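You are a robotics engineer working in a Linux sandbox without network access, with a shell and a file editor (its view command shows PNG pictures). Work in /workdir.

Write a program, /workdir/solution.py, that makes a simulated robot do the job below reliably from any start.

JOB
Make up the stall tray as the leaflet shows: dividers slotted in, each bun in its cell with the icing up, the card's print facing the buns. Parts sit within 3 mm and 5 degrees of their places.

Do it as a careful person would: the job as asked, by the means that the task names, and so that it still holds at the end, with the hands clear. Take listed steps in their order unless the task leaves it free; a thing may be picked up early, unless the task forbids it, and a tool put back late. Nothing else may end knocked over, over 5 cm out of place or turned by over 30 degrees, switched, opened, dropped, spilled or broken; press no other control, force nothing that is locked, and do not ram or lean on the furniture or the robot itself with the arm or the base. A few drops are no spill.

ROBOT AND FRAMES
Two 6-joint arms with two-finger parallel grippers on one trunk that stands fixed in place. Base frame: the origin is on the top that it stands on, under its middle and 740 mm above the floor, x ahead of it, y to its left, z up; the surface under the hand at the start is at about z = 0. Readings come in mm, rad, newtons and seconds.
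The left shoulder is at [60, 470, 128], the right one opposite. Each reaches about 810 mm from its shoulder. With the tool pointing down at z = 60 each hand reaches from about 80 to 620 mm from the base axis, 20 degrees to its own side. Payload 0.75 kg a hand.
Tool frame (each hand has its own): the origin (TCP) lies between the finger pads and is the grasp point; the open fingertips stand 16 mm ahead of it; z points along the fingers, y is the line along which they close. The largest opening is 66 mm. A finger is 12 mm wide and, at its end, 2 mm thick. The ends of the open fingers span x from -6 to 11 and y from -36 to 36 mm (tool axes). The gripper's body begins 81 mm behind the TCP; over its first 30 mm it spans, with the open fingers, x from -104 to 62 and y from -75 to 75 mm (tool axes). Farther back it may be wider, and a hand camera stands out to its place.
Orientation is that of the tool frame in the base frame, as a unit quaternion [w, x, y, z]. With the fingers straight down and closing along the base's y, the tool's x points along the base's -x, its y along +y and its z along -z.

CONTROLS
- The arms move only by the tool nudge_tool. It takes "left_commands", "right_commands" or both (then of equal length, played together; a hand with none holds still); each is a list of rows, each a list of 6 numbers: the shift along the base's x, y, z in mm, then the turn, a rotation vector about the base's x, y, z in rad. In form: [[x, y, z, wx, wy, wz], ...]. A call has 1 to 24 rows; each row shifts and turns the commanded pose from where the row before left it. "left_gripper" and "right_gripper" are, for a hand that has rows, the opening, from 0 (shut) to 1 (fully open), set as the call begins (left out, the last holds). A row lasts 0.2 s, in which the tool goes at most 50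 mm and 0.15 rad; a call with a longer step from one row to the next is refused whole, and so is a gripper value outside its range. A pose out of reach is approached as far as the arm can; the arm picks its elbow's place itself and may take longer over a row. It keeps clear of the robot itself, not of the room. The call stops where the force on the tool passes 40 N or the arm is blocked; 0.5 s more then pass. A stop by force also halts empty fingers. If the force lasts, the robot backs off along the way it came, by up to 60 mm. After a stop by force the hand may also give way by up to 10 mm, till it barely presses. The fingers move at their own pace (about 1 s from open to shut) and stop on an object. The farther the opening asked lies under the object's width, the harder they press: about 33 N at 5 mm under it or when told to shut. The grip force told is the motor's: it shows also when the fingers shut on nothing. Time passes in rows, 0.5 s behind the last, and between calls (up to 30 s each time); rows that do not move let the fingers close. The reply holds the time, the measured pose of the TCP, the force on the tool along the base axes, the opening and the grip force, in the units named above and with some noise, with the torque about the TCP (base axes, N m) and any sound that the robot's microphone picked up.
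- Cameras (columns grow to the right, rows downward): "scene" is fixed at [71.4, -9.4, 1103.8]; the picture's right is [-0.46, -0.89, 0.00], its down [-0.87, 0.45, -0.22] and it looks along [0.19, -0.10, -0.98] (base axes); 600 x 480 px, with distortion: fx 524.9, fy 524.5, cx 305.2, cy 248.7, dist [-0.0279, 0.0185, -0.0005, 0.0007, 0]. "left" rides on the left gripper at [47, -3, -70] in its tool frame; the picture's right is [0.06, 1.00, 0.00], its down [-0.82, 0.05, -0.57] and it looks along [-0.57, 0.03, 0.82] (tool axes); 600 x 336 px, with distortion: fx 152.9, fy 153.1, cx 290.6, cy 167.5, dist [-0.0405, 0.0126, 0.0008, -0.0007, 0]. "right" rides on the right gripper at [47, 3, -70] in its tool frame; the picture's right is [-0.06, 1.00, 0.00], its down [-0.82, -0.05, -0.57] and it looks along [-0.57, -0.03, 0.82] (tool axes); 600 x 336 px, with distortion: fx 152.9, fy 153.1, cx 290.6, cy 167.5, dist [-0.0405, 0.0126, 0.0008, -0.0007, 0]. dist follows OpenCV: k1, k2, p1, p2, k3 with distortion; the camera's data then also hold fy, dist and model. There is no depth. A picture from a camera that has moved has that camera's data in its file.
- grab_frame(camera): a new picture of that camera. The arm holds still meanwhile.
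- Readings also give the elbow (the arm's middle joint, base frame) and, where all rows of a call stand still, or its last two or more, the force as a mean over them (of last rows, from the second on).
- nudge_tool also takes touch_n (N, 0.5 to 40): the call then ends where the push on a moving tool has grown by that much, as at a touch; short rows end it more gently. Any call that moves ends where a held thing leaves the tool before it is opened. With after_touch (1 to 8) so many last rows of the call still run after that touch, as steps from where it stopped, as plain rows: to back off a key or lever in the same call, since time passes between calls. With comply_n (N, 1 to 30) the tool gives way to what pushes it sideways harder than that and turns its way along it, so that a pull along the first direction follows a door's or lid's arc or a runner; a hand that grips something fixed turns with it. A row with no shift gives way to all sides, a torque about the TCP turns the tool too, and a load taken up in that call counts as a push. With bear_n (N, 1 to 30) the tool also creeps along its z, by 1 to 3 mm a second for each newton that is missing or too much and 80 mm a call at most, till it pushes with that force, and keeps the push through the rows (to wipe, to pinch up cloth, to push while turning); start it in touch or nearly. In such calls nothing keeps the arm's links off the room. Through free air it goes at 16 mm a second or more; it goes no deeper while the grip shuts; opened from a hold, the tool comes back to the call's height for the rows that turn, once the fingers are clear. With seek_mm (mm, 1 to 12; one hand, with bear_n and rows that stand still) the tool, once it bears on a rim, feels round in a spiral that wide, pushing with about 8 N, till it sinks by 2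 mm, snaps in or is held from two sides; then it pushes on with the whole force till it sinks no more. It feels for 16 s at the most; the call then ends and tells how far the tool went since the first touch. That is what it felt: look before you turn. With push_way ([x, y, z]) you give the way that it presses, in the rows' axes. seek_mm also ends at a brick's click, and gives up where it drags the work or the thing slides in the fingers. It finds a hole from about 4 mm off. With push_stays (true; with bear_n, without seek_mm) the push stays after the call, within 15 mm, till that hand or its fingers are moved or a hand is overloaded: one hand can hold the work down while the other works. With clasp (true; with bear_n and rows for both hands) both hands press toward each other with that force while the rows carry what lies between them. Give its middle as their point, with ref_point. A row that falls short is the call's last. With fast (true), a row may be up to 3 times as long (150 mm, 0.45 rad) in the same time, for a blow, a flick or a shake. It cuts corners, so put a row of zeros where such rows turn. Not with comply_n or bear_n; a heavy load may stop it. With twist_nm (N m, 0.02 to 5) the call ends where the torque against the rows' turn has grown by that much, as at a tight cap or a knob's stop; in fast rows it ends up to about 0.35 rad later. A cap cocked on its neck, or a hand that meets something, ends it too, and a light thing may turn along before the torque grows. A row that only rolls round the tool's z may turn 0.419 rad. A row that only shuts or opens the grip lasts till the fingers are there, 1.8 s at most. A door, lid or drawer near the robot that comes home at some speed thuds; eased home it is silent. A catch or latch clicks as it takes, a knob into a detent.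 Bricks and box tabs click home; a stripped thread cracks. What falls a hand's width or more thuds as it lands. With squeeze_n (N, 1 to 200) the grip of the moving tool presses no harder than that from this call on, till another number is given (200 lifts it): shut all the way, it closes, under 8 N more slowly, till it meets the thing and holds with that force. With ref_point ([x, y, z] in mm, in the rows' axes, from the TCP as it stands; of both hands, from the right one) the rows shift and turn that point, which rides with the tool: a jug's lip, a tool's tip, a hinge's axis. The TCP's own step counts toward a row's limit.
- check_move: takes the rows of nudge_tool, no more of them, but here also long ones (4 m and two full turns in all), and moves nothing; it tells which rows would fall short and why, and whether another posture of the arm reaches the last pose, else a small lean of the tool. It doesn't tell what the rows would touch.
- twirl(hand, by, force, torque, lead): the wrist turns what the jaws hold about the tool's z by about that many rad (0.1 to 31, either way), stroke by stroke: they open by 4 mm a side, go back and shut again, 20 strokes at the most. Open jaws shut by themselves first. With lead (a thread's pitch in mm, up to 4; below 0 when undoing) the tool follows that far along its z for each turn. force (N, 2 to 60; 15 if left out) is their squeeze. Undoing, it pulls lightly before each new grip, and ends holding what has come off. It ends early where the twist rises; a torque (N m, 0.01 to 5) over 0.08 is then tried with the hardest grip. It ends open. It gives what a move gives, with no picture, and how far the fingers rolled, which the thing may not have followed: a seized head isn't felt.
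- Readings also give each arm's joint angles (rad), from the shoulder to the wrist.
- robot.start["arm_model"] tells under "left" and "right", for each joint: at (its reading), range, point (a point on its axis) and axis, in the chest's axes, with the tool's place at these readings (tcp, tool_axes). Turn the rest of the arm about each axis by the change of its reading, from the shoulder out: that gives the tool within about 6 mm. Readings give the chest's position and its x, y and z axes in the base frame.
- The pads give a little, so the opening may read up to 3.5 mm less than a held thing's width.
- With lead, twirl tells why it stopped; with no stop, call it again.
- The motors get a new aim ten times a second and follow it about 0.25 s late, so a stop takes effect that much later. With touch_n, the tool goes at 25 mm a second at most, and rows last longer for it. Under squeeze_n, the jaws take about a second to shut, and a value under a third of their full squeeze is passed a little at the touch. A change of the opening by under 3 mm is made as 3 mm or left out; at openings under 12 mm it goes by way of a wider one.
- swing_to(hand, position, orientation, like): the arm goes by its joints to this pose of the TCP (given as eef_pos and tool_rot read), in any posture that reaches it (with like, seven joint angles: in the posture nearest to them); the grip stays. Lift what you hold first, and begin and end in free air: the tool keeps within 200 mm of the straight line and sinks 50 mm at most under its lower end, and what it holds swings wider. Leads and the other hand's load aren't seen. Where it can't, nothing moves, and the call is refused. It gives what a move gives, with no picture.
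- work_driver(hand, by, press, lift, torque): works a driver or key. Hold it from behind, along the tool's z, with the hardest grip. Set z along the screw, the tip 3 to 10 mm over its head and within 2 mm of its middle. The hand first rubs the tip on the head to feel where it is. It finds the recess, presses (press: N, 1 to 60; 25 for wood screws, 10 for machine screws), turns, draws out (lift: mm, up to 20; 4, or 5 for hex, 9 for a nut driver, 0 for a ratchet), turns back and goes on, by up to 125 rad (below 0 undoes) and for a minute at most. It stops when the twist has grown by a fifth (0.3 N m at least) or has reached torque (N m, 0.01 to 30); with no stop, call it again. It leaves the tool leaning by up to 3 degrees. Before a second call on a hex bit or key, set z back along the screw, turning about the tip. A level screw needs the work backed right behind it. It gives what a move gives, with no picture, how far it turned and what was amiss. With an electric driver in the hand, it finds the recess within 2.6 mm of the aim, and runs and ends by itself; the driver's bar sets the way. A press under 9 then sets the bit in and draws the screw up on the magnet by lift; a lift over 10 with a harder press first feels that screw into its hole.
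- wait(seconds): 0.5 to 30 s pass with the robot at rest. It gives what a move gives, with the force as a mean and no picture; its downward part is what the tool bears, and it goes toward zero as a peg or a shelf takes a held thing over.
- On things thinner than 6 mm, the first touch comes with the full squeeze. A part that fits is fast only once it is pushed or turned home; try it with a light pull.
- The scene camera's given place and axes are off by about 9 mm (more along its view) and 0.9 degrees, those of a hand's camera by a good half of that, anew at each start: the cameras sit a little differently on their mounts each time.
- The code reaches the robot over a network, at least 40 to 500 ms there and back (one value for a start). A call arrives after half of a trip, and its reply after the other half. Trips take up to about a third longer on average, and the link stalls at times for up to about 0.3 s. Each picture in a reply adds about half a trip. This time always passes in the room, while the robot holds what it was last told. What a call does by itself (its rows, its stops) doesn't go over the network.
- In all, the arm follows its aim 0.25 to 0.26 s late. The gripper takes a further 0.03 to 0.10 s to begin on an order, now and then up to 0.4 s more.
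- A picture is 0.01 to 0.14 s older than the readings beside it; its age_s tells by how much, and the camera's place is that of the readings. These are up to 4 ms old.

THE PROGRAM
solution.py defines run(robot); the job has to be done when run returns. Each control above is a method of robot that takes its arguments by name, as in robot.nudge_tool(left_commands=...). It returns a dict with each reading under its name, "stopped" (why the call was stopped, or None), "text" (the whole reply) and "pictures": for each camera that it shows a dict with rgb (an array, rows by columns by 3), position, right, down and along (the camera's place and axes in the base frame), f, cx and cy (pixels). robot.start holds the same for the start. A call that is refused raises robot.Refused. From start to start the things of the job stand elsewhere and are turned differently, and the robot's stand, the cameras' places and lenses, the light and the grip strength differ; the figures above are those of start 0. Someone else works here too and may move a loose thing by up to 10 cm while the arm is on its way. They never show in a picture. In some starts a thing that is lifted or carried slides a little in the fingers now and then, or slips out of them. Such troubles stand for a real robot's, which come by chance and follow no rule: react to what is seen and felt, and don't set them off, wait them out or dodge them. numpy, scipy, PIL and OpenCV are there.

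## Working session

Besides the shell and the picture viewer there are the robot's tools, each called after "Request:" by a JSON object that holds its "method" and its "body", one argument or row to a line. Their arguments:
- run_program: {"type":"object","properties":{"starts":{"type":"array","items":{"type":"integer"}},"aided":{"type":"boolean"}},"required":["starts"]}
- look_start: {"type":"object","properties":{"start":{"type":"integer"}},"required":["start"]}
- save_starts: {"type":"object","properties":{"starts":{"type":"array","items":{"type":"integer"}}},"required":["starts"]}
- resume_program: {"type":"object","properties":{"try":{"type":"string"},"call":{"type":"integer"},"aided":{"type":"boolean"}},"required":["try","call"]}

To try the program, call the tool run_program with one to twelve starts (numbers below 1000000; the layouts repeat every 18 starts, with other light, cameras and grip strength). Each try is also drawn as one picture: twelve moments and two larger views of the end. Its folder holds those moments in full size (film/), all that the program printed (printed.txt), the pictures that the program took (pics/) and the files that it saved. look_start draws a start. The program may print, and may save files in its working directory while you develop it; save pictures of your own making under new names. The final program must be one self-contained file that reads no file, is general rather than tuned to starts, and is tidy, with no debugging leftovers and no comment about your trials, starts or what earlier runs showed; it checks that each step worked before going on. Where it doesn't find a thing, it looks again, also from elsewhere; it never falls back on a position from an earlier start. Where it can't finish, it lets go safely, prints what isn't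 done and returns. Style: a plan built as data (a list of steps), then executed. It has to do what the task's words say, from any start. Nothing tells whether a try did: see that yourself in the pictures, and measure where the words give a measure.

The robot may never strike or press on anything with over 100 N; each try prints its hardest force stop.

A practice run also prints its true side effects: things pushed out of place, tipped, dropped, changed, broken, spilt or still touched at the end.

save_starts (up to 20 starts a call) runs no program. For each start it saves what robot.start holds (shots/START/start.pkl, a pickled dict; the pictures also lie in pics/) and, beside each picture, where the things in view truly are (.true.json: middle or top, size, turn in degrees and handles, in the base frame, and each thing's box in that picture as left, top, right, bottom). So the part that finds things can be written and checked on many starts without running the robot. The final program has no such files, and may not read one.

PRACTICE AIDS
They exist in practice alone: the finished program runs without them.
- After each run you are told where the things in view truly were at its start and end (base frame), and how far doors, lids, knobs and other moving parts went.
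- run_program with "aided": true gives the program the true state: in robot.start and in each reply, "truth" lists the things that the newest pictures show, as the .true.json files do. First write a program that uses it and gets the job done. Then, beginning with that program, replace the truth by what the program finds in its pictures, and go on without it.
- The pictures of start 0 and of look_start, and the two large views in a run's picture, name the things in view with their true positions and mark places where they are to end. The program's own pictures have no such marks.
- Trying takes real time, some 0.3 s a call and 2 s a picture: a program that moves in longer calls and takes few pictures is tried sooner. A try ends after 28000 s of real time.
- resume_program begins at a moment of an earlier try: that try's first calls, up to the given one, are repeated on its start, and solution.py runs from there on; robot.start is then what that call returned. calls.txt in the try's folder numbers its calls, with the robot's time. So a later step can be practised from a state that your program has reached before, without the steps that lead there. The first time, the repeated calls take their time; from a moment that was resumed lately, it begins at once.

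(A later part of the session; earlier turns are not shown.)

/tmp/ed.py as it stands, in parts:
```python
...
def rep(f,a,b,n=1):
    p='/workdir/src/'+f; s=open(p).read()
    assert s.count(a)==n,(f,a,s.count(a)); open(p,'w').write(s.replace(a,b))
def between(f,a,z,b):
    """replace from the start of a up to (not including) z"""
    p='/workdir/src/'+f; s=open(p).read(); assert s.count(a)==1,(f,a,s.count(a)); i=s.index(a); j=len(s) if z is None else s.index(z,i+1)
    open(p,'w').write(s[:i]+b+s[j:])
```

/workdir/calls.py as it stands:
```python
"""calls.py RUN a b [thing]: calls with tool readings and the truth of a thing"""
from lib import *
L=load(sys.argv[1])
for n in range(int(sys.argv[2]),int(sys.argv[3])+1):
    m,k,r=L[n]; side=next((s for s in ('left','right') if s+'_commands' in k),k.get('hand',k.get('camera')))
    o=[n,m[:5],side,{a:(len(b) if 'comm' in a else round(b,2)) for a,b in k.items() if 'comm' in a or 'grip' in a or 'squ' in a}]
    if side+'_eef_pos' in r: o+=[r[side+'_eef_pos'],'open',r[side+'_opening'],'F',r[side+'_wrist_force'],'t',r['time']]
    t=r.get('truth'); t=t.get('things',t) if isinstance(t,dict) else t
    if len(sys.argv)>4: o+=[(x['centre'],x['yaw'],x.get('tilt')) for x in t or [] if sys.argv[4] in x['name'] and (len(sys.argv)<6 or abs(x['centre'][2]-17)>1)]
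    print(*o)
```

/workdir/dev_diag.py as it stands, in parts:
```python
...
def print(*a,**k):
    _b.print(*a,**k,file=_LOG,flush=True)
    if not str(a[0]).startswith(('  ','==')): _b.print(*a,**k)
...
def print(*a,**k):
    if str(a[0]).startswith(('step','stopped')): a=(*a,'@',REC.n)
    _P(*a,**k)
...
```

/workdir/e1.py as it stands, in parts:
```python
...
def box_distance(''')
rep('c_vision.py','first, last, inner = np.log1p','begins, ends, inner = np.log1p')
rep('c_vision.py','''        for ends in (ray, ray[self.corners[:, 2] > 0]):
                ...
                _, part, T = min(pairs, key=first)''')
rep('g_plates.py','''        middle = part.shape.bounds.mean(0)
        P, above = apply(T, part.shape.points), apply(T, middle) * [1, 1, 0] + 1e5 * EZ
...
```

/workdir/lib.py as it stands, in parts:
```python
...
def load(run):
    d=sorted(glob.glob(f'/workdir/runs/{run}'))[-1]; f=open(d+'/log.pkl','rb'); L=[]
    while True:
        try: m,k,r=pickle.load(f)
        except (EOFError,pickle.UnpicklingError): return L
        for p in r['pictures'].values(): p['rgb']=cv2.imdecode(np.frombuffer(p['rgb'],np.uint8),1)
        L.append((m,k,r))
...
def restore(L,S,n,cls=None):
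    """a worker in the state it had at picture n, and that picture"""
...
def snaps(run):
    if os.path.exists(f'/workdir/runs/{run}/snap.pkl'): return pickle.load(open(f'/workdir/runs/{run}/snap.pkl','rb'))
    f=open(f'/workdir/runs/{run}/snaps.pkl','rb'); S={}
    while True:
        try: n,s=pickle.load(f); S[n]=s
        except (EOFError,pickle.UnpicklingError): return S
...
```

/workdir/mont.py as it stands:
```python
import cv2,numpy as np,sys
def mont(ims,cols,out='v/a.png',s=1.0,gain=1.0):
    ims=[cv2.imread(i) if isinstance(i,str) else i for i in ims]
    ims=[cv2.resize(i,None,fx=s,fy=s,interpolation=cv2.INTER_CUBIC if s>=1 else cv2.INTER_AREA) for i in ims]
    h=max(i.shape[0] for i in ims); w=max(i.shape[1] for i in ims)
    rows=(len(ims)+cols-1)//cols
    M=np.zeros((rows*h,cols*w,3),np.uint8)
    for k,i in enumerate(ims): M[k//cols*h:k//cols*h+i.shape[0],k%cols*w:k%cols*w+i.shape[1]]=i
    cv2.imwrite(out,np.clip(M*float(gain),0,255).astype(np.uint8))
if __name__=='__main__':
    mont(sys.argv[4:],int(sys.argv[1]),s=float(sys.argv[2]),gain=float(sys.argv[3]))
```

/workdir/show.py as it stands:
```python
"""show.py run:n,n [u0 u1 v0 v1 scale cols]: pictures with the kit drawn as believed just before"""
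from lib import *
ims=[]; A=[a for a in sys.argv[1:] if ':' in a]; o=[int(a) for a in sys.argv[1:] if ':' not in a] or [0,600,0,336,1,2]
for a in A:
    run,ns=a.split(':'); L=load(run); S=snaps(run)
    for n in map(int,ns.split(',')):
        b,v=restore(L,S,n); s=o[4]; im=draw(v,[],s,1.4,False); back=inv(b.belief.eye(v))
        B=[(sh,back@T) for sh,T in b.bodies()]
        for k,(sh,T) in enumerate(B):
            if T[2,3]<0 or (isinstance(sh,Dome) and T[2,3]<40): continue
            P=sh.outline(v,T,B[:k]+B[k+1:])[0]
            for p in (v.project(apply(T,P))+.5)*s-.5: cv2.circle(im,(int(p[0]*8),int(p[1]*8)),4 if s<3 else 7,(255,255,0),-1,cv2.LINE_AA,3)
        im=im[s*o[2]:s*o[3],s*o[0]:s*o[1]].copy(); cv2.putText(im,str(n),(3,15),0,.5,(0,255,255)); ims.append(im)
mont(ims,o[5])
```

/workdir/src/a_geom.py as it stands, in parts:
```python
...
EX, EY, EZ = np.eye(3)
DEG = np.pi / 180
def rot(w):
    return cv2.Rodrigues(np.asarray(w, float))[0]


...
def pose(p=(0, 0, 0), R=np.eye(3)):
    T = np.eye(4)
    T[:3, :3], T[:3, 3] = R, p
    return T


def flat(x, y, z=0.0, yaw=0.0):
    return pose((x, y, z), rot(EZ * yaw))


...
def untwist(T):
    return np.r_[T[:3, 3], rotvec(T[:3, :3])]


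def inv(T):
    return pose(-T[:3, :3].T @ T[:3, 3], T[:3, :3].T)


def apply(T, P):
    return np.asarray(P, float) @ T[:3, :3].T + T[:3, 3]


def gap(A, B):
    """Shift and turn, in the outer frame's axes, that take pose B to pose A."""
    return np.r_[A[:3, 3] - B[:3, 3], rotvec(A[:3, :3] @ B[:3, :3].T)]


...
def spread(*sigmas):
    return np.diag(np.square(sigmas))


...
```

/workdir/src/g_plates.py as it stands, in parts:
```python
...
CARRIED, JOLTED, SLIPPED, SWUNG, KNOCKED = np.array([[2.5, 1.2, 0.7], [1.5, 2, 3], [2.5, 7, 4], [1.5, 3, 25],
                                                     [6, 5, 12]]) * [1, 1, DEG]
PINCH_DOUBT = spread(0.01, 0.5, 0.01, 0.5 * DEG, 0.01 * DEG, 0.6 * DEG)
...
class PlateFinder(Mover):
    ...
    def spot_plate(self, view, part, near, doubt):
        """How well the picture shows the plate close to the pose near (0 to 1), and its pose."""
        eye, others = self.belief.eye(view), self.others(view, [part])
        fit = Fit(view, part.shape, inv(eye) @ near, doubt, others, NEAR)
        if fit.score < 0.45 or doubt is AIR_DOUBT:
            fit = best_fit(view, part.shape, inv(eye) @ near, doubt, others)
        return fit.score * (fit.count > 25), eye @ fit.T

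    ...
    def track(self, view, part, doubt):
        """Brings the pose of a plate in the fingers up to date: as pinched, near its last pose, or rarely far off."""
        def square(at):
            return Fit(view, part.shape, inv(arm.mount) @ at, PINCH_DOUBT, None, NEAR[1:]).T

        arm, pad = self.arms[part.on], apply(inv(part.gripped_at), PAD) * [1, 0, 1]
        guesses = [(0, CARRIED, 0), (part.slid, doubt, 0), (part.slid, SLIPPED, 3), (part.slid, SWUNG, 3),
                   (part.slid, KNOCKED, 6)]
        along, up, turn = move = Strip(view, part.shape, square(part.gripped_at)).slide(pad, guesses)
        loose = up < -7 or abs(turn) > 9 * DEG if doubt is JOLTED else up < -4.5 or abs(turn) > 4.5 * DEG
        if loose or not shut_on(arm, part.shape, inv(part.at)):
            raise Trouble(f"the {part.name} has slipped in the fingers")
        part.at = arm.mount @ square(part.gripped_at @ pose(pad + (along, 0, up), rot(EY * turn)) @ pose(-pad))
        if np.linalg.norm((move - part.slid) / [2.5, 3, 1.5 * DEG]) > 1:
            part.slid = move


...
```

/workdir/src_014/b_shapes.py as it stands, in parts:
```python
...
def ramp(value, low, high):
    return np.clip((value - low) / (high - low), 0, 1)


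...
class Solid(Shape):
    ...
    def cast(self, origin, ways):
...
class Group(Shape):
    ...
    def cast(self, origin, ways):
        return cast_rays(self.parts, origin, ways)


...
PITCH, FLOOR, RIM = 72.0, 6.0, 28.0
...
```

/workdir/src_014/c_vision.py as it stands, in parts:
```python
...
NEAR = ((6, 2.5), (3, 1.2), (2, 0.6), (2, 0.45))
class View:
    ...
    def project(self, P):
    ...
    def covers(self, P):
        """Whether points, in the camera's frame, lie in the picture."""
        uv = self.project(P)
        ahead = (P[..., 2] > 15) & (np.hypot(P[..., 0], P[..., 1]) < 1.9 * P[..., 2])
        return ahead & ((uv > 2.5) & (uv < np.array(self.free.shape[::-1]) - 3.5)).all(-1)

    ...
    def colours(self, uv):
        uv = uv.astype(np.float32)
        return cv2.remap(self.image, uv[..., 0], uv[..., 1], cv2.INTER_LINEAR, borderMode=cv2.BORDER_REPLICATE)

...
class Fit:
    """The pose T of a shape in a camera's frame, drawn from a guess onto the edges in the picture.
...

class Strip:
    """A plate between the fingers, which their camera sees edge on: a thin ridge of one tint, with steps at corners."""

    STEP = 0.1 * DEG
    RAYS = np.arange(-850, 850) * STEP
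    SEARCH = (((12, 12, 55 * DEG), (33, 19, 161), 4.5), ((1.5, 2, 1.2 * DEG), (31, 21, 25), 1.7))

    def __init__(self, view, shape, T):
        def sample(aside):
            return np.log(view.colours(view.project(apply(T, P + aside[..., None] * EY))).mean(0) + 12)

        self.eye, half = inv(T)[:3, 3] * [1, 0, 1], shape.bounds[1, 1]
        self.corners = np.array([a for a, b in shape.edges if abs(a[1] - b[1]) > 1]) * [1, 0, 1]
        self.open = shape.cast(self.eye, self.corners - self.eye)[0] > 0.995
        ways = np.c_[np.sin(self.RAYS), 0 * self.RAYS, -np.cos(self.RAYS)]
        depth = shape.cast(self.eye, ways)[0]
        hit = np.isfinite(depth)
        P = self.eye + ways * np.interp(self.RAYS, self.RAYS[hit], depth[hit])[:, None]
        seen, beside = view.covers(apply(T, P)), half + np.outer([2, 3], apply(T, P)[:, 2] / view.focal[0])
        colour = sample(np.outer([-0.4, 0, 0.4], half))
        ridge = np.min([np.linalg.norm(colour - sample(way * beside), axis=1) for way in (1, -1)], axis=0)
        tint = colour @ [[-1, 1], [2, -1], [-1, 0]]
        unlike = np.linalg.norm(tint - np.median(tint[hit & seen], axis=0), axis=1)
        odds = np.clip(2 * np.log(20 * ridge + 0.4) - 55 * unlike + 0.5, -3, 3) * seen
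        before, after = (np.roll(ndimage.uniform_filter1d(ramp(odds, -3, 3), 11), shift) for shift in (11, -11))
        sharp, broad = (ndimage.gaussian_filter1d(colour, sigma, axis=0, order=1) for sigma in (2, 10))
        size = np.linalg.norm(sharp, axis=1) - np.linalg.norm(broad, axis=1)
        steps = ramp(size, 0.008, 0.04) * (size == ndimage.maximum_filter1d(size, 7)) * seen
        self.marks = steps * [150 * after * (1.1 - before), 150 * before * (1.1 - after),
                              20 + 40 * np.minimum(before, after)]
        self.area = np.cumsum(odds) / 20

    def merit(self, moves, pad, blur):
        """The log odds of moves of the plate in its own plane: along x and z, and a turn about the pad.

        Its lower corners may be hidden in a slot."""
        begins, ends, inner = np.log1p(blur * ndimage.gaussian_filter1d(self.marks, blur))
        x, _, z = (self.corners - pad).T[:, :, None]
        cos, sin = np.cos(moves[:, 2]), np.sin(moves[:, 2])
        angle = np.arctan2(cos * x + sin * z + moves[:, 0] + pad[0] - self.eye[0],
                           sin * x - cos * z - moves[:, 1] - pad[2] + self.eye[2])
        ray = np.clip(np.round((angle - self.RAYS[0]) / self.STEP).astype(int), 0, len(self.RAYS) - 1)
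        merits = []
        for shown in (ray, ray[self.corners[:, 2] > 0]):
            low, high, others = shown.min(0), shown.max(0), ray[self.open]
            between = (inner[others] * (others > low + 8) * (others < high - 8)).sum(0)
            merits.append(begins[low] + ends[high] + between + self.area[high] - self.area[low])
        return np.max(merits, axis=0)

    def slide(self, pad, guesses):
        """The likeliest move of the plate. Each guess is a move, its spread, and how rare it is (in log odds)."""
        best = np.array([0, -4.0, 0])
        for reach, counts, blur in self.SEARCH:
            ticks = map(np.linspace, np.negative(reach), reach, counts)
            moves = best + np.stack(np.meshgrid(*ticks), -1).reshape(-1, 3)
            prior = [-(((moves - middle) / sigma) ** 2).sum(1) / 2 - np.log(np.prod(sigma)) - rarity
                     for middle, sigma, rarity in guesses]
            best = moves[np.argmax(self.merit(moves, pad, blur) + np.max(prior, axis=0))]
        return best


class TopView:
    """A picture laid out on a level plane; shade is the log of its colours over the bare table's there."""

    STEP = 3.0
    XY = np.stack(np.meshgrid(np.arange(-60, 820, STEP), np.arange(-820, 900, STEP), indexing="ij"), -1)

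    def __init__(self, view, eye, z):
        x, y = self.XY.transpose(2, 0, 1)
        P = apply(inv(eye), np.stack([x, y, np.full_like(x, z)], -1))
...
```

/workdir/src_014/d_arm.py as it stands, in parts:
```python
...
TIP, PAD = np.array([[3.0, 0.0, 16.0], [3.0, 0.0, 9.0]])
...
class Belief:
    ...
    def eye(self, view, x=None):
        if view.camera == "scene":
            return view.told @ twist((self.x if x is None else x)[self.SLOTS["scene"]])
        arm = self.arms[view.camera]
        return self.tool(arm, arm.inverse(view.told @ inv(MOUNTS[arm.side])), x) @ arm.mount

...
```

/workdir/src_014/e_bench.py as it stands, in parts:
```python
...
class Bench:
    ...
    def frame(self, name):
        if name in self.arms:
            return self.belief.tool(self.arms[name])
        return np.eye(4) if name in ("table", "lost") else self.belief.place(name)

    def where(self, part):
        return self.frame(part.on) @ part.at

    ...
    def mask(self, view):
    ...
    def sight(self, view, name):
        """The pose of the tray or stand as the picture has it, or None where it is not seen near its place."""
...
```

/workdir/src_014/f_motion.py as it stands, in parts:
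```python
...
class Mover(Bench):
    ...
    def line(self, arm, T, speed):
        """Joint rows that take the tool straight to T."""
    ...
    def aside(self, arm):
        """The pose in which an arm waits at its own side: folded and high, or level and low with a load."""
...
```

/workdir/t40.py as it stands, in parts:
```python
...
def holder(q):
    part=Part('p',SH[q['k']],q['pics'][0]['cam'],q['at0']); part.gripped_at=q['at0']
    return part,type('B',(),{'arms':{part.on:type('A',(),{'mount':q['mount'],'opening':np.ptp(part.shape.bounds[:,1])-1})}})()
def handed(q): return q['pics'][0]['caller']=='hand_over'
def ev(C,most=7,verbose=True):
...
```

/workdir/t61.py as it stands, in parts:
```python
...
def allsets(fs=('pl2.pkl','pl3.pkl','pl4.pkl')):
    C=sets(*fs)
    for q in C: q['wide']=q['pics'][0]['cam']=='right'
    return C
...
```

```bash
cd /workdir && python3 - <<'EOF'
from ed import *
between('c_vision.py','class Strip:','class TopView:','''class Strip:
    """A plate between the fingers, which their camera sees edge on: a thin ridge of few tints, with steps at corners.

    rim is the plane, in the plate's frame, under which its ends are hidden in their slots."""

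    STEP = 0.1 * DEG
    RAYS = np.arange(-850, 850) * STEP
    SEARCH = (((18, 12, 50 * DEG), (49, 19, 147), 4.5), ((1.5, 2, 1.2 * DEG), (31, 21, 25), 1.7))
    PIECES, RIDGE, WIDTH, UNLIKE = 8, 0.25, 25, 55

    def __init__(self, view, shape, T, rim):
        def sample(aside):
            return np.log(view.colours(view.project(apply(T, P + aside[..., None] * EY))).mean(0) + 12)

        self.eye, self.rim, half = inv(T)[:3, 3] * [1, 0, 1], rim, shape.bounds[1, 1]
        self.corners = np.array([a for a, b in shape.edges if abs(a[1] - b[1]) > 1]) * [1, 0, 1]
        self.open = shape.cast(self.eye, self.corners - self.eye)[0] > 0.995
        ways = np.c_[np.sin(self.RAYS), 0 * self.RAYS, -np.cos(self.RAYS)]
        depth = shape.cast(self.eye, ways)[0]
        hit = np.isfinite(depth)
        P = self.eye + ways * np.interp(self.RAYS, self.RAYS[hit], depth[hit])[:, None]
        seen, beside = view.covers(apply(T, P)), half + np.outer([2, 3], apply(T, P)[:, 2] / view.focal[0])
        colour = sample(np.outer([-0.4, 0, 0.4], half))
        ridge = np.min([np.linalg.norm(colour - sample(way * beside), axis=1) for way in (1, -1)], axis=0)
        tint = colour @ [[-1, 1], [2, -1], [-1, 0]]
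        pieces = [i for i in np.array_split(np.flatnonzero(hit & seen), self.PIECES) if np.median(ridge[i]) > self.RIDGE]
        tints = np.array([np.median(tint[i], axis=0) for i in (hit & seen, *pieces)])
        unlike = np.linalg.norm(tint[:, None] - tints, axis=-1).min(1)
        odds = np.clip(2 * np.log(20 * ridge + 0.4) - self.UNLIKE * unlike + 0.5, -3, 3) * seen
        before, after = (np.roll(ndimage.uniform_filter1d(ramp(odds, -3, 3), 11), shift) for shift in (11, -11))
        sharp, broad = (ndimage.gaussian_filter1d(colour, sigma, axis=0, order=1) for sigma in (2, 10))
        size = np.linalg.norm(sharp, axis=1) - np.linalg.norm(broad, axis=1)
        steps = ramp(size, 0.008, 0.04) * (size == ndimage.maximum_filter1d(size, 7)) * seen
        self.marks = steps * [150 * after * (1.1 - before), 150 * before * (1.1 - after),
                              20 + 40 * np.minimum(before, after)]
        self.area = np.cumsum(odds) / 20

    def merit(self, moves, pad, blur):
        """The log odds of moves of the plate in its own plane: along x and z, and a turn about the pad."""
        begins, ends, inner = np.log1p(blur * ndimage.gaussian_filter1d(self.marks, blur))
        x, _, z = (self.corners - pad).T[:, :, None]
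        cos, sin = np.cos(moves[:, 2]), np.sin(moves[:, 2])
        x, z = cos * x + sin * z + moves[:, 0] + pad[0], cos * z - sin * x + moves[:, 1] + pad[2]
        sunk = np.clip(-self.rim[0] * x - self.rim[2] * z - self.rim[3], 0, RIM - FLOOR) * (self.corners[:, 2:] == 0)
        angle = np.arctan2(x + sunk * sin - self.eye[0], self.eye[2] - z - sunk * cos)
        ray = np.clip(np.round((angle - self.RAYS[0]) / self.STEP).astype(int), 0, len(self.RAYS) - 1)
        others, each = ray[self.open], np.arange(len(moves))
        merit = (inner[others] * (others > ray.min(0) + 8) * (others < ray.max(0) - 8)).sum(0)
        for corner, odds in ((ray.argmin(0), begins - self.area), (ray.argmax(0), ends + self.area)):
            vague = ndimage.maximum_filter1d(odds, self.WIDTH)
            merit += np.where(sunk[corner, each] > 2, vague[ray[corner, each]], odds[ray[corner, each]])
        return merit

    def slide(self, pad, guesses):
        """The likeliest move of the plate. Each guess is a move, its spread, and how rare it is (in log odds)."""
        best = np.array([0, -4.0, 0])
        for reach, counts, blur in self.SEARCH:
            ticks = map(np.linspace, np.negative(reach), reach, counts)
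            moves = best + np.stack(np.meshgrid(*ticks), -1).reshape(-1, 3)
            prior = [-(((moves - middle) / sigma) ** 2).sum(1) / 2 - np.log(np.prod(sigma)) - rarity
                     for middle, sigma, rarity in guesses]
            best = moves[np.argmax(self.merit(moves, pad, blur) + np.max(prior, axis=0))]
        return best


''')
rep('g_plates.py','''        guesses = [(0, CARRIED, 0), (part.slid''','''        rim = (self.frame(arm.side) @ part.gripped_at)[2] - [0, 0, 0, RIM]
        guesses = [(0, [part.slack, *CARRIED[1:]], 0), (part.slid''')
rep('g_plates.py','square(part.gripped_at)).slide','square(part.gripped_at), rim).slide')
EOF
python3 t61.py ev > o1.txt 2>&1 & python3 t61.py sw > o2.txt 2>&1; wait; cat o1.txt o2.txt
```

```text
Traceback (most recent call last):
  File "/workdir/t61.py", line 39, in <module>
    if 'e' in sys.argv[1]: ev(C,'v' in sys.argv[1])
                           ~~^^^^^^^^^^^^^^^^^^^^^^
  File "/workdir/t61.py", line 10, in ev
    try: PlateFinder.track(me,p['v'],part,JOLTED if p['jolt'] else CARRIED)
         ~~~~~~~~~~~~~~~~~^^^^^^^^^^^^^^^^^^^^^^^^^^^^^^^^^^^^^^^^^^^^^^^^^
  File "/workdir/src/g_plates.py", line 137, in track
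    rim = (self.frame(arm.side) @ part.gripped_at)[2] - [0, 0, 0, RIM]
                      ^^^^^^^^
AttributeError: type object 'A' has no attribute 'side'
Traceback (most recent call last):
  File "/workdir/t61.py", line 40, in <module>
    if 's' in sys.argv[1]: swing(C)
                           ~~~~~^^^
  File "/workdir/t61.py", line 29, in swing
    try: PlateFinder.track(me,p['v'],part,CARRIED); hit[min(q['k'],2)].append(0)
         ~~~~~~~~~~~~~~~~~^^^^^^^^^^^^^^^^^^^^^^^^
  File "/workdir/src/g_plates.py", line 137, in track
    rim = (self.frame(arm.side) @ part.gripped_at)[2] - [0, 0, 0, RIM]
                      ^^^^^^^^
AttributeError: type object 'A' has no attribute 'side'
```

```bash
cd /workdir && sed -i 's/rim = (self.frame(arm.side) @ part.gripped_at)/rim = (self.frame(part.on) @ part.gripped_at)/' src/g_plates.py; python3 t61.py ev > o1.txt 2>&1 & cd /workdir; python3 t61.py sw > o2.txt 2>&1; wait; cat o1.txt o2.txt
```

```text
12:5 L l 21(2,-4,2/4) 23(1,-3,3/2) 25(1,-4,4/2)
12:7 L l 44J(1,5,3/0)
13:1 S l 67J(2,-6,1/1) 76J(1,-1,3/0)
13:1 C l 146(-1,-3,10/9) 148(-2,-3,10/9) 155J(0,-3,11/10) 158J(-1,-4,2/1) 164J(-1,-4,4/2) 167J(-1,-3,2/1)
13:3 L l 38J(1,3,1/2)
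13:7 S l 62J(10,2,3/0)
13:7 C l 164J(1,-4,2/1)
13:8 S l 116(0,0,0/5)
13:9 S r 133(1,7,1/1) 135(2,5,4/5)
14:11 S l 144J(3,-1,2/1)
14:13 L l 29J(-0,3,1/2) 32J(-0,4,0/2)
14:15 S l 52(4,-1,6/6)
14:3 L l 21(-1,-4,2/5)
14:3 C l 224J(2,-3,3/4)
14:6 L r 46(0,4,2/1) 50(0,3,3/4) 60J(-0,3,0/2)
14:6 C r 215(-18,-9,0/13)
14:6 C r 230(6,1,1/1) 234(-1,-4,9/9) 237J(-0,-5,12/10) 241J(4,-7,13/7) 245J(-1,-0,4/0)
14:6 C r 262(-3,-1,10/7) 264(-3,-2,10/6)
div 458 [0.93 0.81 0.61 1.76 2.08 1.52] card 121 [1.48 2.01 0.63 2.44 3.77 2.58] 
alarms 12:1/51(0/21) 12:3/77(1/30) 13:2/55(0/0) 13:3/55(8/5) 14:3/23(3/1) 14:3/101(0/5) 14:4/48(0/0) 14:4/69(5/5) 14:4/88(5/5) 14:6/181(0/0)
64s
-25 21/23 14/20 33/58 | -12 21/23 9/20 54/58 | 12 23/23 16/20 54/58 | 25 23/23 17/20 49/58 | 
div 157 [1.01 0.98 0.61 2.26 2.28 1.52] card 36 [ 1.59  2.14  0.65 14.34  3.91  3.97] 
alarms 12:1/51(0/21) 12:3/77(1/30) 13:1/144(0/2) 13:2/55(0/0) 13:3/57(13/10) 14:4/50(5/5) 14:4/67(0/1) 14:6/181(0/0) 14:6/232(10/9)
div 155 [0.9  0.94 0.68 1.64 2.48 1.18] card 37 [10.01  4.8   1.04 14.47  7.66  4.18] 
alarms 12:1/51(0/21) 12:3/77(1/30) 12:10/195(1/1) 13:3/57(13/10) 13:8/143(0/0) 14:12/126(0/0) 14:3/101(0/5) 14:4/50(5/5) 14:4/67(0/1) 14:4/88(5/5) 14:4/176(0/0)
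79s
```

```bash
cd /workdir && cat > t62.py <<'EOF'
from t61 import *
C=allsets(); ims=[]
for a in sys.argv[1:]:
    run,n=a.split('/'); q,p=next((q,p) for q in C for p in q['pics'] if q['run']=='0'+run.replace(':','_start') and p['n']==int(n))
    part,me=holder(q); v=p['v']; arm=me.arms[part.on]; T=Fit(v,part.shape,inv(arm.mount)@q['at0'],PINCH_DOUBT,None,NEAR[1:]).T
    s=Strip(v,part.shape,T,(p['H']@q['at0'])[2]-[0,0,0,RIM]); pad=apply(inv(q['at0']),PAD)*[1,0,1]
    m=s.slide(pad,[(0,[8 if q['wide'] else 2.5,*CARRIED[1:]],0),(0,SLIPPED,3),(0,SWUNG,3),(0,KNOCKED,6)]); m0=s.slide(pad,[(0,CARRIED,0)])
    ways=np.c_[np.sin(s.RAYS),0*s.RAYS,-np.cos(s.RAYS)]; d=part.shape.cast(s.eye,ways)[0]; hit=np.isfinite(d); P=s.eye+ways*np.interp(s.RAYS,s.RAYS[hit],d[hit])[:,None]
    im=np.clip(v.colours(v.project(apply(T,P+np.linspace(-12,12,60)[:,None,None]*EY)))[...,::-1]*1.5,0,255).astype(np.uint8)
    g=np.zeros((70,1700,3),np.uint8); o=np.diff(s.area,prepend=0)*20
    for i in range(1700):
        g[int(35-o[i]*10),i]=255
        for k,c in enumerate(((0,255,0),(0,0,255),(255,128,0))):
            if s.marks[k,i]>3: g[70-int(min(s.marks[k,i],140)/2):,i]=c
    for mv,c,y in ((m0,(255,255,0),0),(m,(0,255,255),50)):
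        Q=apply(pose(pad+(mv[0],0,mv[1]),rot(EY*mv[2]))@pose(-pad),s.corners)-s.eye
        for r,op in zip((np.arctan2(Q[:,0],-Q[:,2])-s.RAYS[0])/s.STEP,s.open): cv2.line(im,(int(r),y),(int(r),y+10),c,2 if op else 1)
    cv2.putText(g,'%s %s %.1f | %s %.1f'%(a,m*[1,1,57],s.merit(m[None],pad,1.7)[0],m0*[1,1,57],s.merit(m0[None],pad,1.7)[0]),(0,12),0,.45,(0,255,255)); ims.append(np.vstack([im,g]))
cv2.imwrite('v/a.png',np.vstack(ims))
EOF
python3 t62.py 14:4/48 14:4/69 13:2/55 14:6/181 14:6/215 13:8/116 13:9/133 13:7/62 14:3/21
```

```text
(no output)
```

View /workdir/v/a.png

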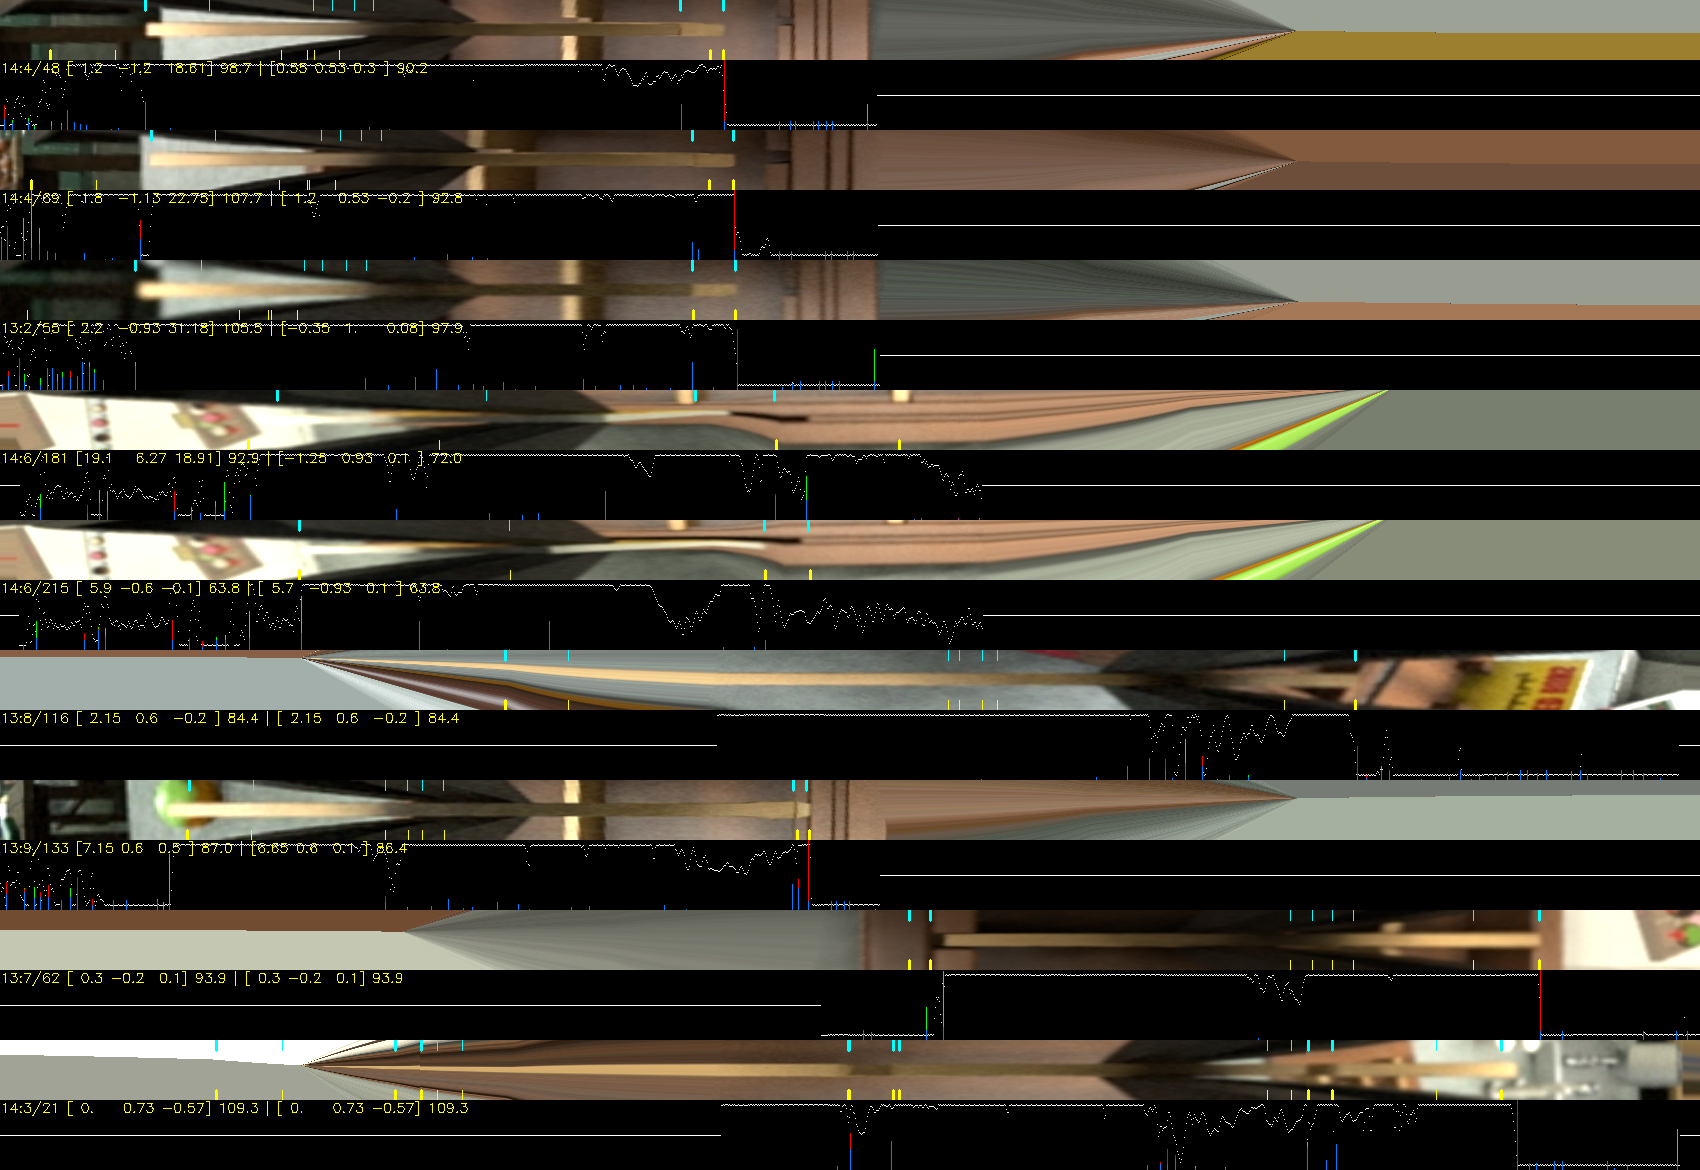

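```bash
cd /workdir && python3 calls.py 014_start6 155 178 card | cut -c1-190 | grep -v "^1[67][0-9] nudge.*xx"; python3 show.py 014_start6:157,159,161,163 100 500 0 336 2 2
```

```text
155 nudge left {'left_commands': 18} [342.7, 33.4, 149.4] open 1.8 F [5.0, -6.6, 1.4] t 422.0 ([324.0, 2.0, 127.0], -120.0, 1)
156 nudge left {'left_commands': 8} [340.0, 34.8, 118.6] open 1.8 F [1.4, -2.9, -0.4] t 424.5 ([321.0, 3.0, 96.0], -120.0, 0)
157 grab_ left {} ([321.0, 3.0, 96.0], -120.0, 0)
158 nudge right {'right_commands': 18, 'right_gripper': np.float64(0.33)} [333.7, -64.3, 184.8] open 21.2 F [-2.4, -3.1, -3.1] t 429.6 ([321.0, 3.0, 96.0], -120.0, 0)
159 grab_ right {} ([321.0, 3.0, 96.0], -120.0, 0)
160 nudge right {'right_commands': 8, 'right_gripper': np.float64(0.33)} [304.6, -36.4, 195.7] open 21.2 F [-2.7, -4.7, -3.6] t 433.0 ([321.0, 3.0, 96.0], -120.0, 0)
161 grab_ right {} ([321.0, 3.0, 96.0], -120.0, 0)
162 nudge right {'right_commands': 9} [299.1, -32.5, 163.4] open 21.2 F [0.8, 1.9, 0.0] t 436.3 ([321.0, 3.0, 97.0], -120.0, 0)
163 grab_ right {} ([321.0, 3.0, 97.0], -120.0, 0)
164 nudge right {'right_commands': 13} [293.5, -36.5, 133.0] open 21.2 F [1.3, 2.1, 0.4] t 440.7 ([321.0, 3.0, 97.0], -120.0, 0)
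165 nudge right {'right_commands': 1, 'right_gripper': 0.0, 'squeeze_n': 200} [294.0, -36.8, 133.1] open 1.8 F [0.7, 0.2, 0.6] t 442.2 ([321.0, 3.0, 97.0], -120.0, 0)
166 nudge left {'left_commands': 1, 'left_gripper': 0.33} [339.8, 34.8, 119.3] open 21.9 F [-1.2, 2.0, -1.0] t 443.4 ([321.0, 3.0, 97.0], -120.0, 0)
167 nudge left {'left_commands': 9} [347.9, 47.1, 155.4] open 21.9 F [5.0, -4.6, 0.5] t 446.1 ([321.0, 3.0, 97.0], -120.0, 0)
168 nudge left {'left_commands': 19} [253.3, 478.3, 291.5] open 21.9 F [1.6, 0.9, 3.6] t 450.8 ([321.0, 3.0, 97.0], -120.0, 0)
169 nudge right {'right_commands': 8} [294.6, -36.6, 150.7] open 1.8 F [2.1, 2.3, -0.6] t 454.1 ([322.0, 2.0, 114.0], -120.0, 0)
170 nudge right {'right_commands': 20} [145.1, 48.1, 149.6] open 1.8 F [1.7, 2.5, 0.7] t 459.5 ([99.0, 65.0, 121.0], -20.0, 2)
171 nudge right {'right_commands': 10} [143.7, 48.0, 103.0] open 1.8 F [2.2, 3.0, -0.3] t 462.4 ([98.0, 66.0, 74.0], -20.0, 1)
172 nudge right {'right_commands': 17} [212.9, 21.6, 69.4] open 1.8 F [-3.9, -5.2, -2.5] t 466.6 ([167.0, 39.0, 40.0], -19.0, 1)
173 nudge right {'right_commands': 1, 'right_gripper': 0.12} [213.2, 22.1, 69.5] open 7.6 F [4.1, 6.8, 0.0] t 467.9 ([168.0, 38.0, 35.0], -19.0, 1)
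174 nudge right {'right_commands': 24} [202.4, 27.5, 64.6] open 7.6 F [-1.0, -2.7, -5.4] t 473.6 ([168.0, 38.0, 35.0], -19.0, 0)
175 nudge right {'right_commands': 24} [191.7, 33.9, 64.0] open 7.6 F [-1.0, -0.7, -1.4] t 479.3 ([168.0, 39.0, 35.0], -19.0, 0)
176 nudge right {'right_commands': 1, 'right_gripper': 0.0, 'squeeze_n': 200} [191.5, 33.8, 64.1] open 1.8 F [1.2, 6.0, 2.1] t 480.5 ([169.0, 41.0, 35.0], -20.0, 2)
177 nudge right {'right_commands': 13} [191.3, 34.2, 93.5] open 1.8 F [4.8, 15.3, 1.8] t 484.0 ([168.0, 41.0, 65.0], -20.0, 1)
178 nudge right {'right_commands': 10} [191.0, 34.0, 146.8] open 1.8 F [-0.9, -5.9, -3.7] t 487.1 ([168.0, 40.0, 118.0], -20.0, 1)
```

View /workdir/v/a.png

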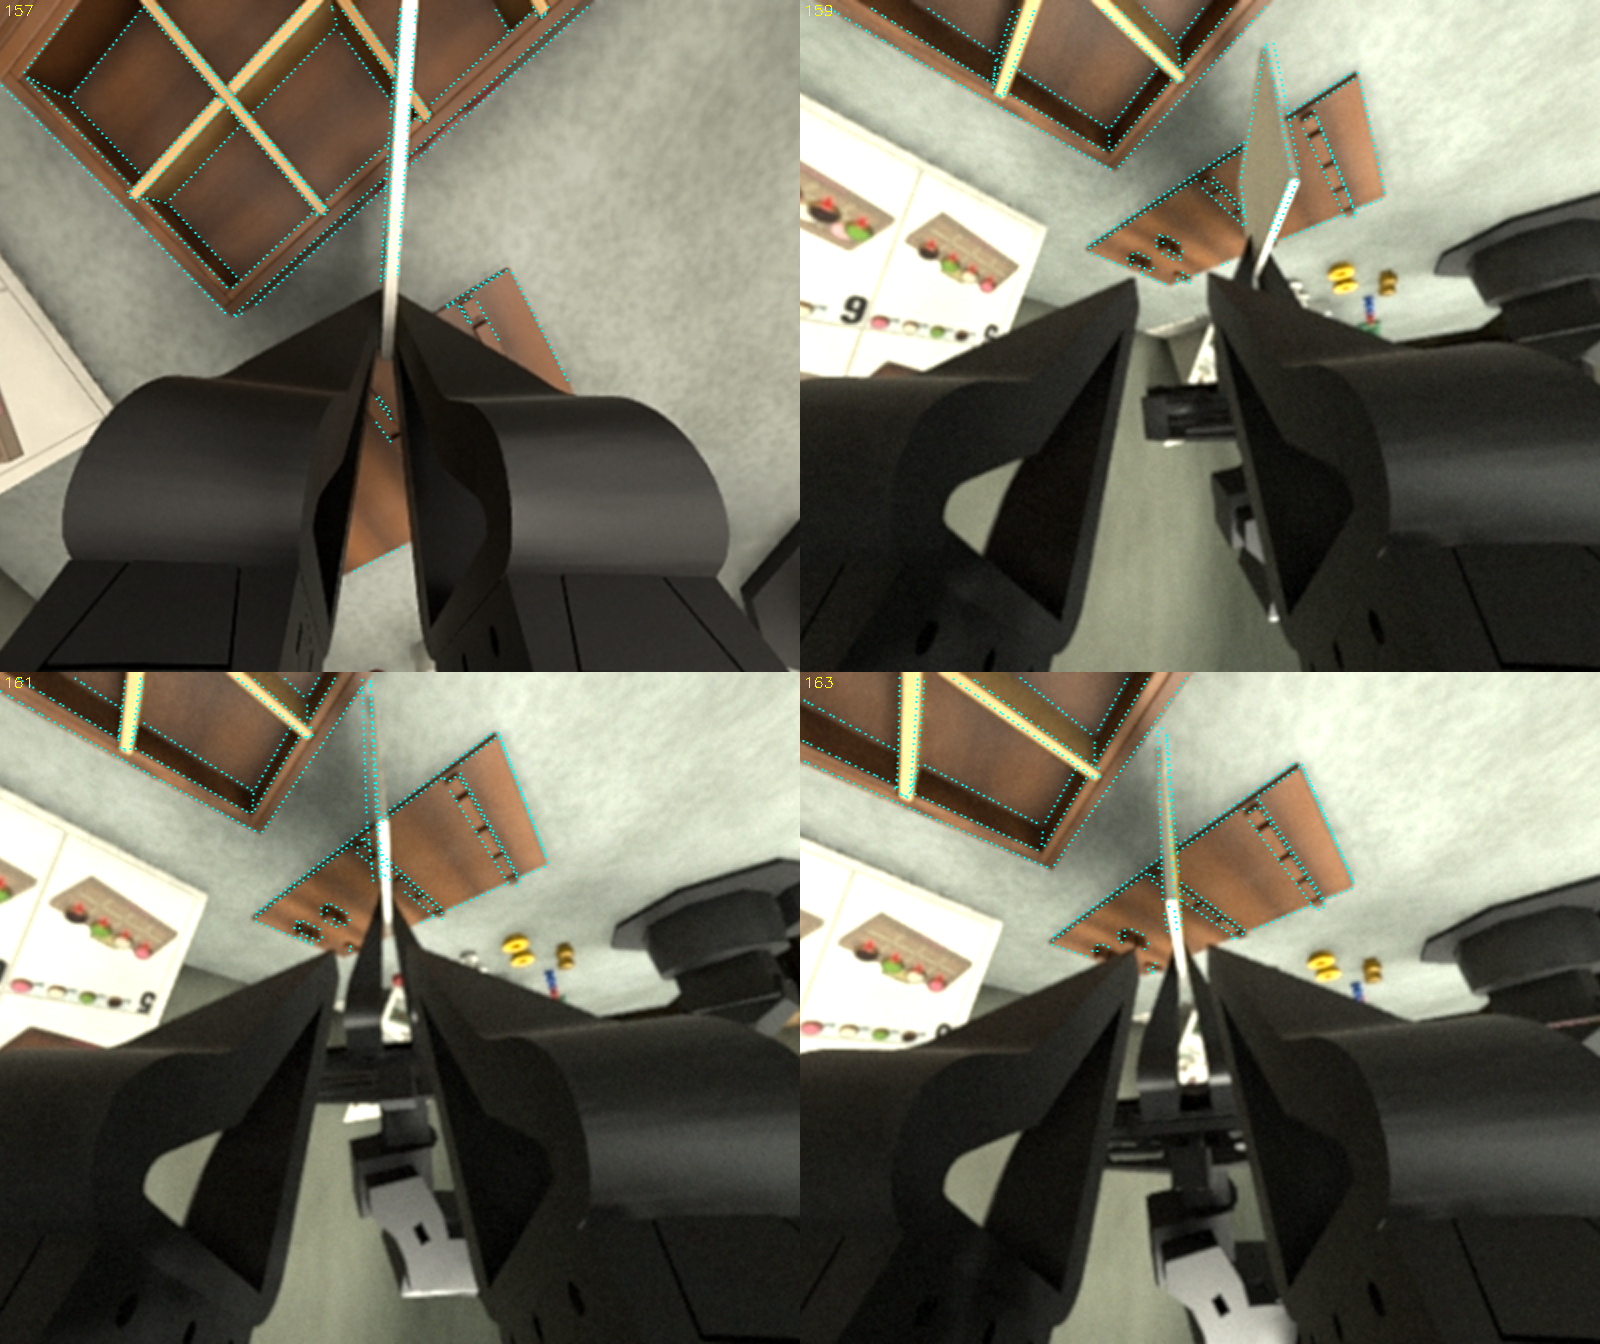

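```bash
cd /workdir && cat > t63.py <<'EOF'
from lib import *
for d in sorted(glob.glob('runs/01[2-9]_*')):
    run=d[5:]; S=snaps(run); ns=sorted(S); hs=[n for n in ns if S[n]['caller']=='hand_over']
    if not hs: continue
    L=load(run)
    for n in hs:
        b,v=restore(L,S,n); part=next((p for p in b.parts if p.on==v.camera),None)
        if part is None or part.gripped_at is None or np.shape(part.gripped_at)!=(4,4): continue
        part.at=S[ns[ns.index(n)+1]]['parts'][b.parts.index(part)][2]; at0=part.at; o=[]; b0=restore(L,S,n)[0]; b0.parts[b.parts.index(part)].at=at0
        for m in ns[ns.index(n):ns.index(n)+4]:
            c,v=restore(L,S,m)
            for k in b.arms: b.arms[k].q,b.arms[k].opening=c.arms[k].q,c.arms[k].opening
            b.mask(v); seen=''.join(k[0] for k in('tray','stand') if b.sight(v,k) is not None)
            if m==n: o.append(seen); continue
            if m==ns[ns.index(n)+1]:
                w=gap(b.where(part),b0.where(b0.parts[b.parts.index(part)]))
                tr=[t for x in ns[:ns.index(m)+1] for t in S[x]['truth'] if 'tray' in t['name']][-1:]; ts=[t for t in S[m]['truth'] if part.name in t['name'] and t['centre'][2]>60]
                if tr and ts:
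                    true=apply(b.frame('tray')@inv(flat(*tr[0]['centre'][:2],0,tr[0]['yaw']*DEG)@flat(0,-8.1)),ts[0]['centre']); o.append('true-prior %s'%(apply(inv(b.where(part)),true)-part.shape.bounds.mean(0)).round(0))
                o.append('change %s'%(untwist(inv(inv(b.belief.eye(v))@b.where(part))@inv(c.belief.eye(v))@c.where(c.parts[b.parts.index(part)]))[:3].round(0)))
            sc,T=b.spot_plate(v,part,b.where(part),spread(3,3,3,DEG,DEG,DEG))
            o.append('| %s %.2f %s'%(seen,sc,(apply(inv(b.where(part))@T,part.shape.bounds.mean(0))-part.shape.bounds.mean(0)).round(0)))
        print(run[1:].replace('_start',':'),n,part.name[:2],*o,flush=True)
EOF
python3 t63.py 2>&1 | sed 's/\. / /g; s/\.\]/]/g; s/  */ /g'
```

```text
12:10 46 sh s true-prior [-2 3 -2] change [ 5 -3 8] | s 0.65 [ -1 -11 -0] | s 0.67 [ 0 -12 1] | s 0.18 [ 0 -5 -0]
12:10 58 sh s true-prior [ 1 0 -1] change [ 0 -0 -0] | ts 0.39 [-1 5 1] | ts 0.34 [-3 5 -6] | ts 0.45 [ 6 -0 -2]
12:10 93 sh t true-prior [-2 -3 1] change [ 3 2 -1] | ts 0.79 [-3 -2 2] | ts 0.65 [-3 -1 -1] | t 0.56 [-1 -1 1]
12:10 105 sh t true-prior [ 1 -1 -0] change [0 0 0] | ts 0.40 [-6 5 -2] | ts 0.32 [8 4 6] | ts 0.38 [1 6 4]
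12:10 147 sh t true-prior [-2 -4 0] change [ 2 0 -0] | t 0.78 [-4 -4 1] | t 0.64 [ 0 -4 -0] | t 0.62 [-3 -3 2]
12:10 159 sh t true-prior [ 1 0 -2] change [0 0 0] | t 0.42 [-1 0 -1] | t 0.57 [-1 0 -1] | t 0.61 [-1 0 -1]
12:10 195 ca t true-prior [-0 1 2] change [2 6 0] | ts 0.52 [-1 0 2] | ts 0.59 [ 1 -2 2] | ts 0.78 [ 2 -0 4]
12:10 207 ca ts true-prior [-3 -1 -3] change [ 0 -0 -0] | t 0.55 [2 0 3] | t 0.49 [ 2 0 -0] | t 0.52 [-1 0 -0]
12:6 23 lo s true-prior [ 1 -1 0] change [-6 -4 1] | ts 0.63 [-0 3 3] | ts 0.82 [-4 2 1] | ts 0.81 [-3 2 0]
12:6 35 lo s change [-0 0 0] | ts 0.72 [ 1 0 -1] | ts 0.71 [ 2 0 -0] | ts 0.74 [ 1 0 -1]
12:6 150 ca t true-prior [0 3 1] change [ 1 -0 1] | ts 0.60 [1 2 4] | ts 0.45 [-1 0 10] | ts 0.49 [1 1 3]
12:6 161 ca t true-prior [0 3 1] change [ 1 -0 0] | ts 0.62 [0 1 2] | ts 0.54 [2 1 4] | ts 0.53 [1 1 4]
12:6 173 ca ts true-prior [-2 1 -5] change [0 0 0] | ts 0.63 [-1 0 -4] | ts 0.64 [ 3 -1 4] | ts 0.53 [-2 0 -4]
12:9 139 sh t true-prior [ 1 -1 -0] change [-2 1 -4] | ts 0.76 [ 2 0 -0] | ts 0.84 [-0 -0 -1] | t 0.72 [ 2 -0 -2]
12:9 151 sh t change [ 0 -0 0] | t 0.49 [2 8 2] | t 0.50 [-2 8 1] | t 0.53 [-8 -0 -4]
13:14 139 sh t true-prior [ 0 -1 -0] change [ 2 -3 4] | t 0.52 [ 1 -0 0] | ts 0.67 [ 1 -1 -0] | s 0.70 [ 4 -0 -3]
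13:14 162 sh t true-prior [ 1 -1 0] change [ 2 -3 3] | t 0.54 [ 1 -0 -1] | ts 0.66 [ 1 -1 -0] | s 0.70 [ 4 -0 -4]
13:14 185 sh t true-prior [-0 0 -1] change [ 2 -3 4] | t 0.52 [ 0 1 -0] | ts 0.65 [ 0 -2 -0] | s 0.71 [ 2 -0 -3]
13:14 208 sh t true-prior [ 0 -2 1] change [ 2 -3 3] | t 0.50 [-0 -1 -0] | ts 0.69 [ 2 -1 0] | s 0.70 [ 3 -0 -4]
13:14 231 sh t true-prior [ 1 -1 0] change [ 2 -3 4] | t 0.57 [ 0 -1 -0] | ts 0.67 [ 1 -1 -0] | s 0.70 [ 1 -0 -5]
13:14 254 sh t true-prior [-1 -1 1] change [ 2 -3 4] | t 0.55 [-0 -1 -0] | ts 0.67 [-0 -1 -1] | s 0.66 [ 5 0 -2]
13:14 277 sh t true-prior [-0 -2 2] change [ 2 -3 4] | t 0.52 [-2 -2 -0] | ts 0.67 [ 1 -1 -0] | s 0.71 [ 1 -0 -6]
13:14 300 sh t true-prior [ 0 -1 1] change [ 2 -2 3] | t 0.51 [ 1 0 -1]
13:6 23 lo s true-prior [ 0 -1 2] change [-1 8 -2] | ts 0.77 [-0 -1 2] | ts 0.68 [-2 -2 3] | ts 0.73 [-0 -2 3]
13:8 116 sh t true-prior [-3 0 -5] change [1 2 0] | t 0.64 [-1 1 -3] | t 0.67 [-1 2 -3] | ts 0.70 [-0 1 -4]
13:9 103 sh t true-prior [-1 -1 1] change [ 1 5 -1] | t 0.57 [-0 -1 2] | t 0.81 [ 1 -0 -0] | t 0.82 [ 0 -1 -0]
14:6 22 lo s true-prior [-0 -1 1] change [-2 7 -2] | ts 0.79 [ 1 -1 2] | ts 0.67 [-2 -2 4] | ts 0.56 [ 0 -1 3]
14:6 157 ca t true-prior [-2 2 0] change [ 1 -0 0] | ts 0.51 [0 1 3] | ts 0.50 [0 0 3] | ts 0.56 [13 1 12]
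```

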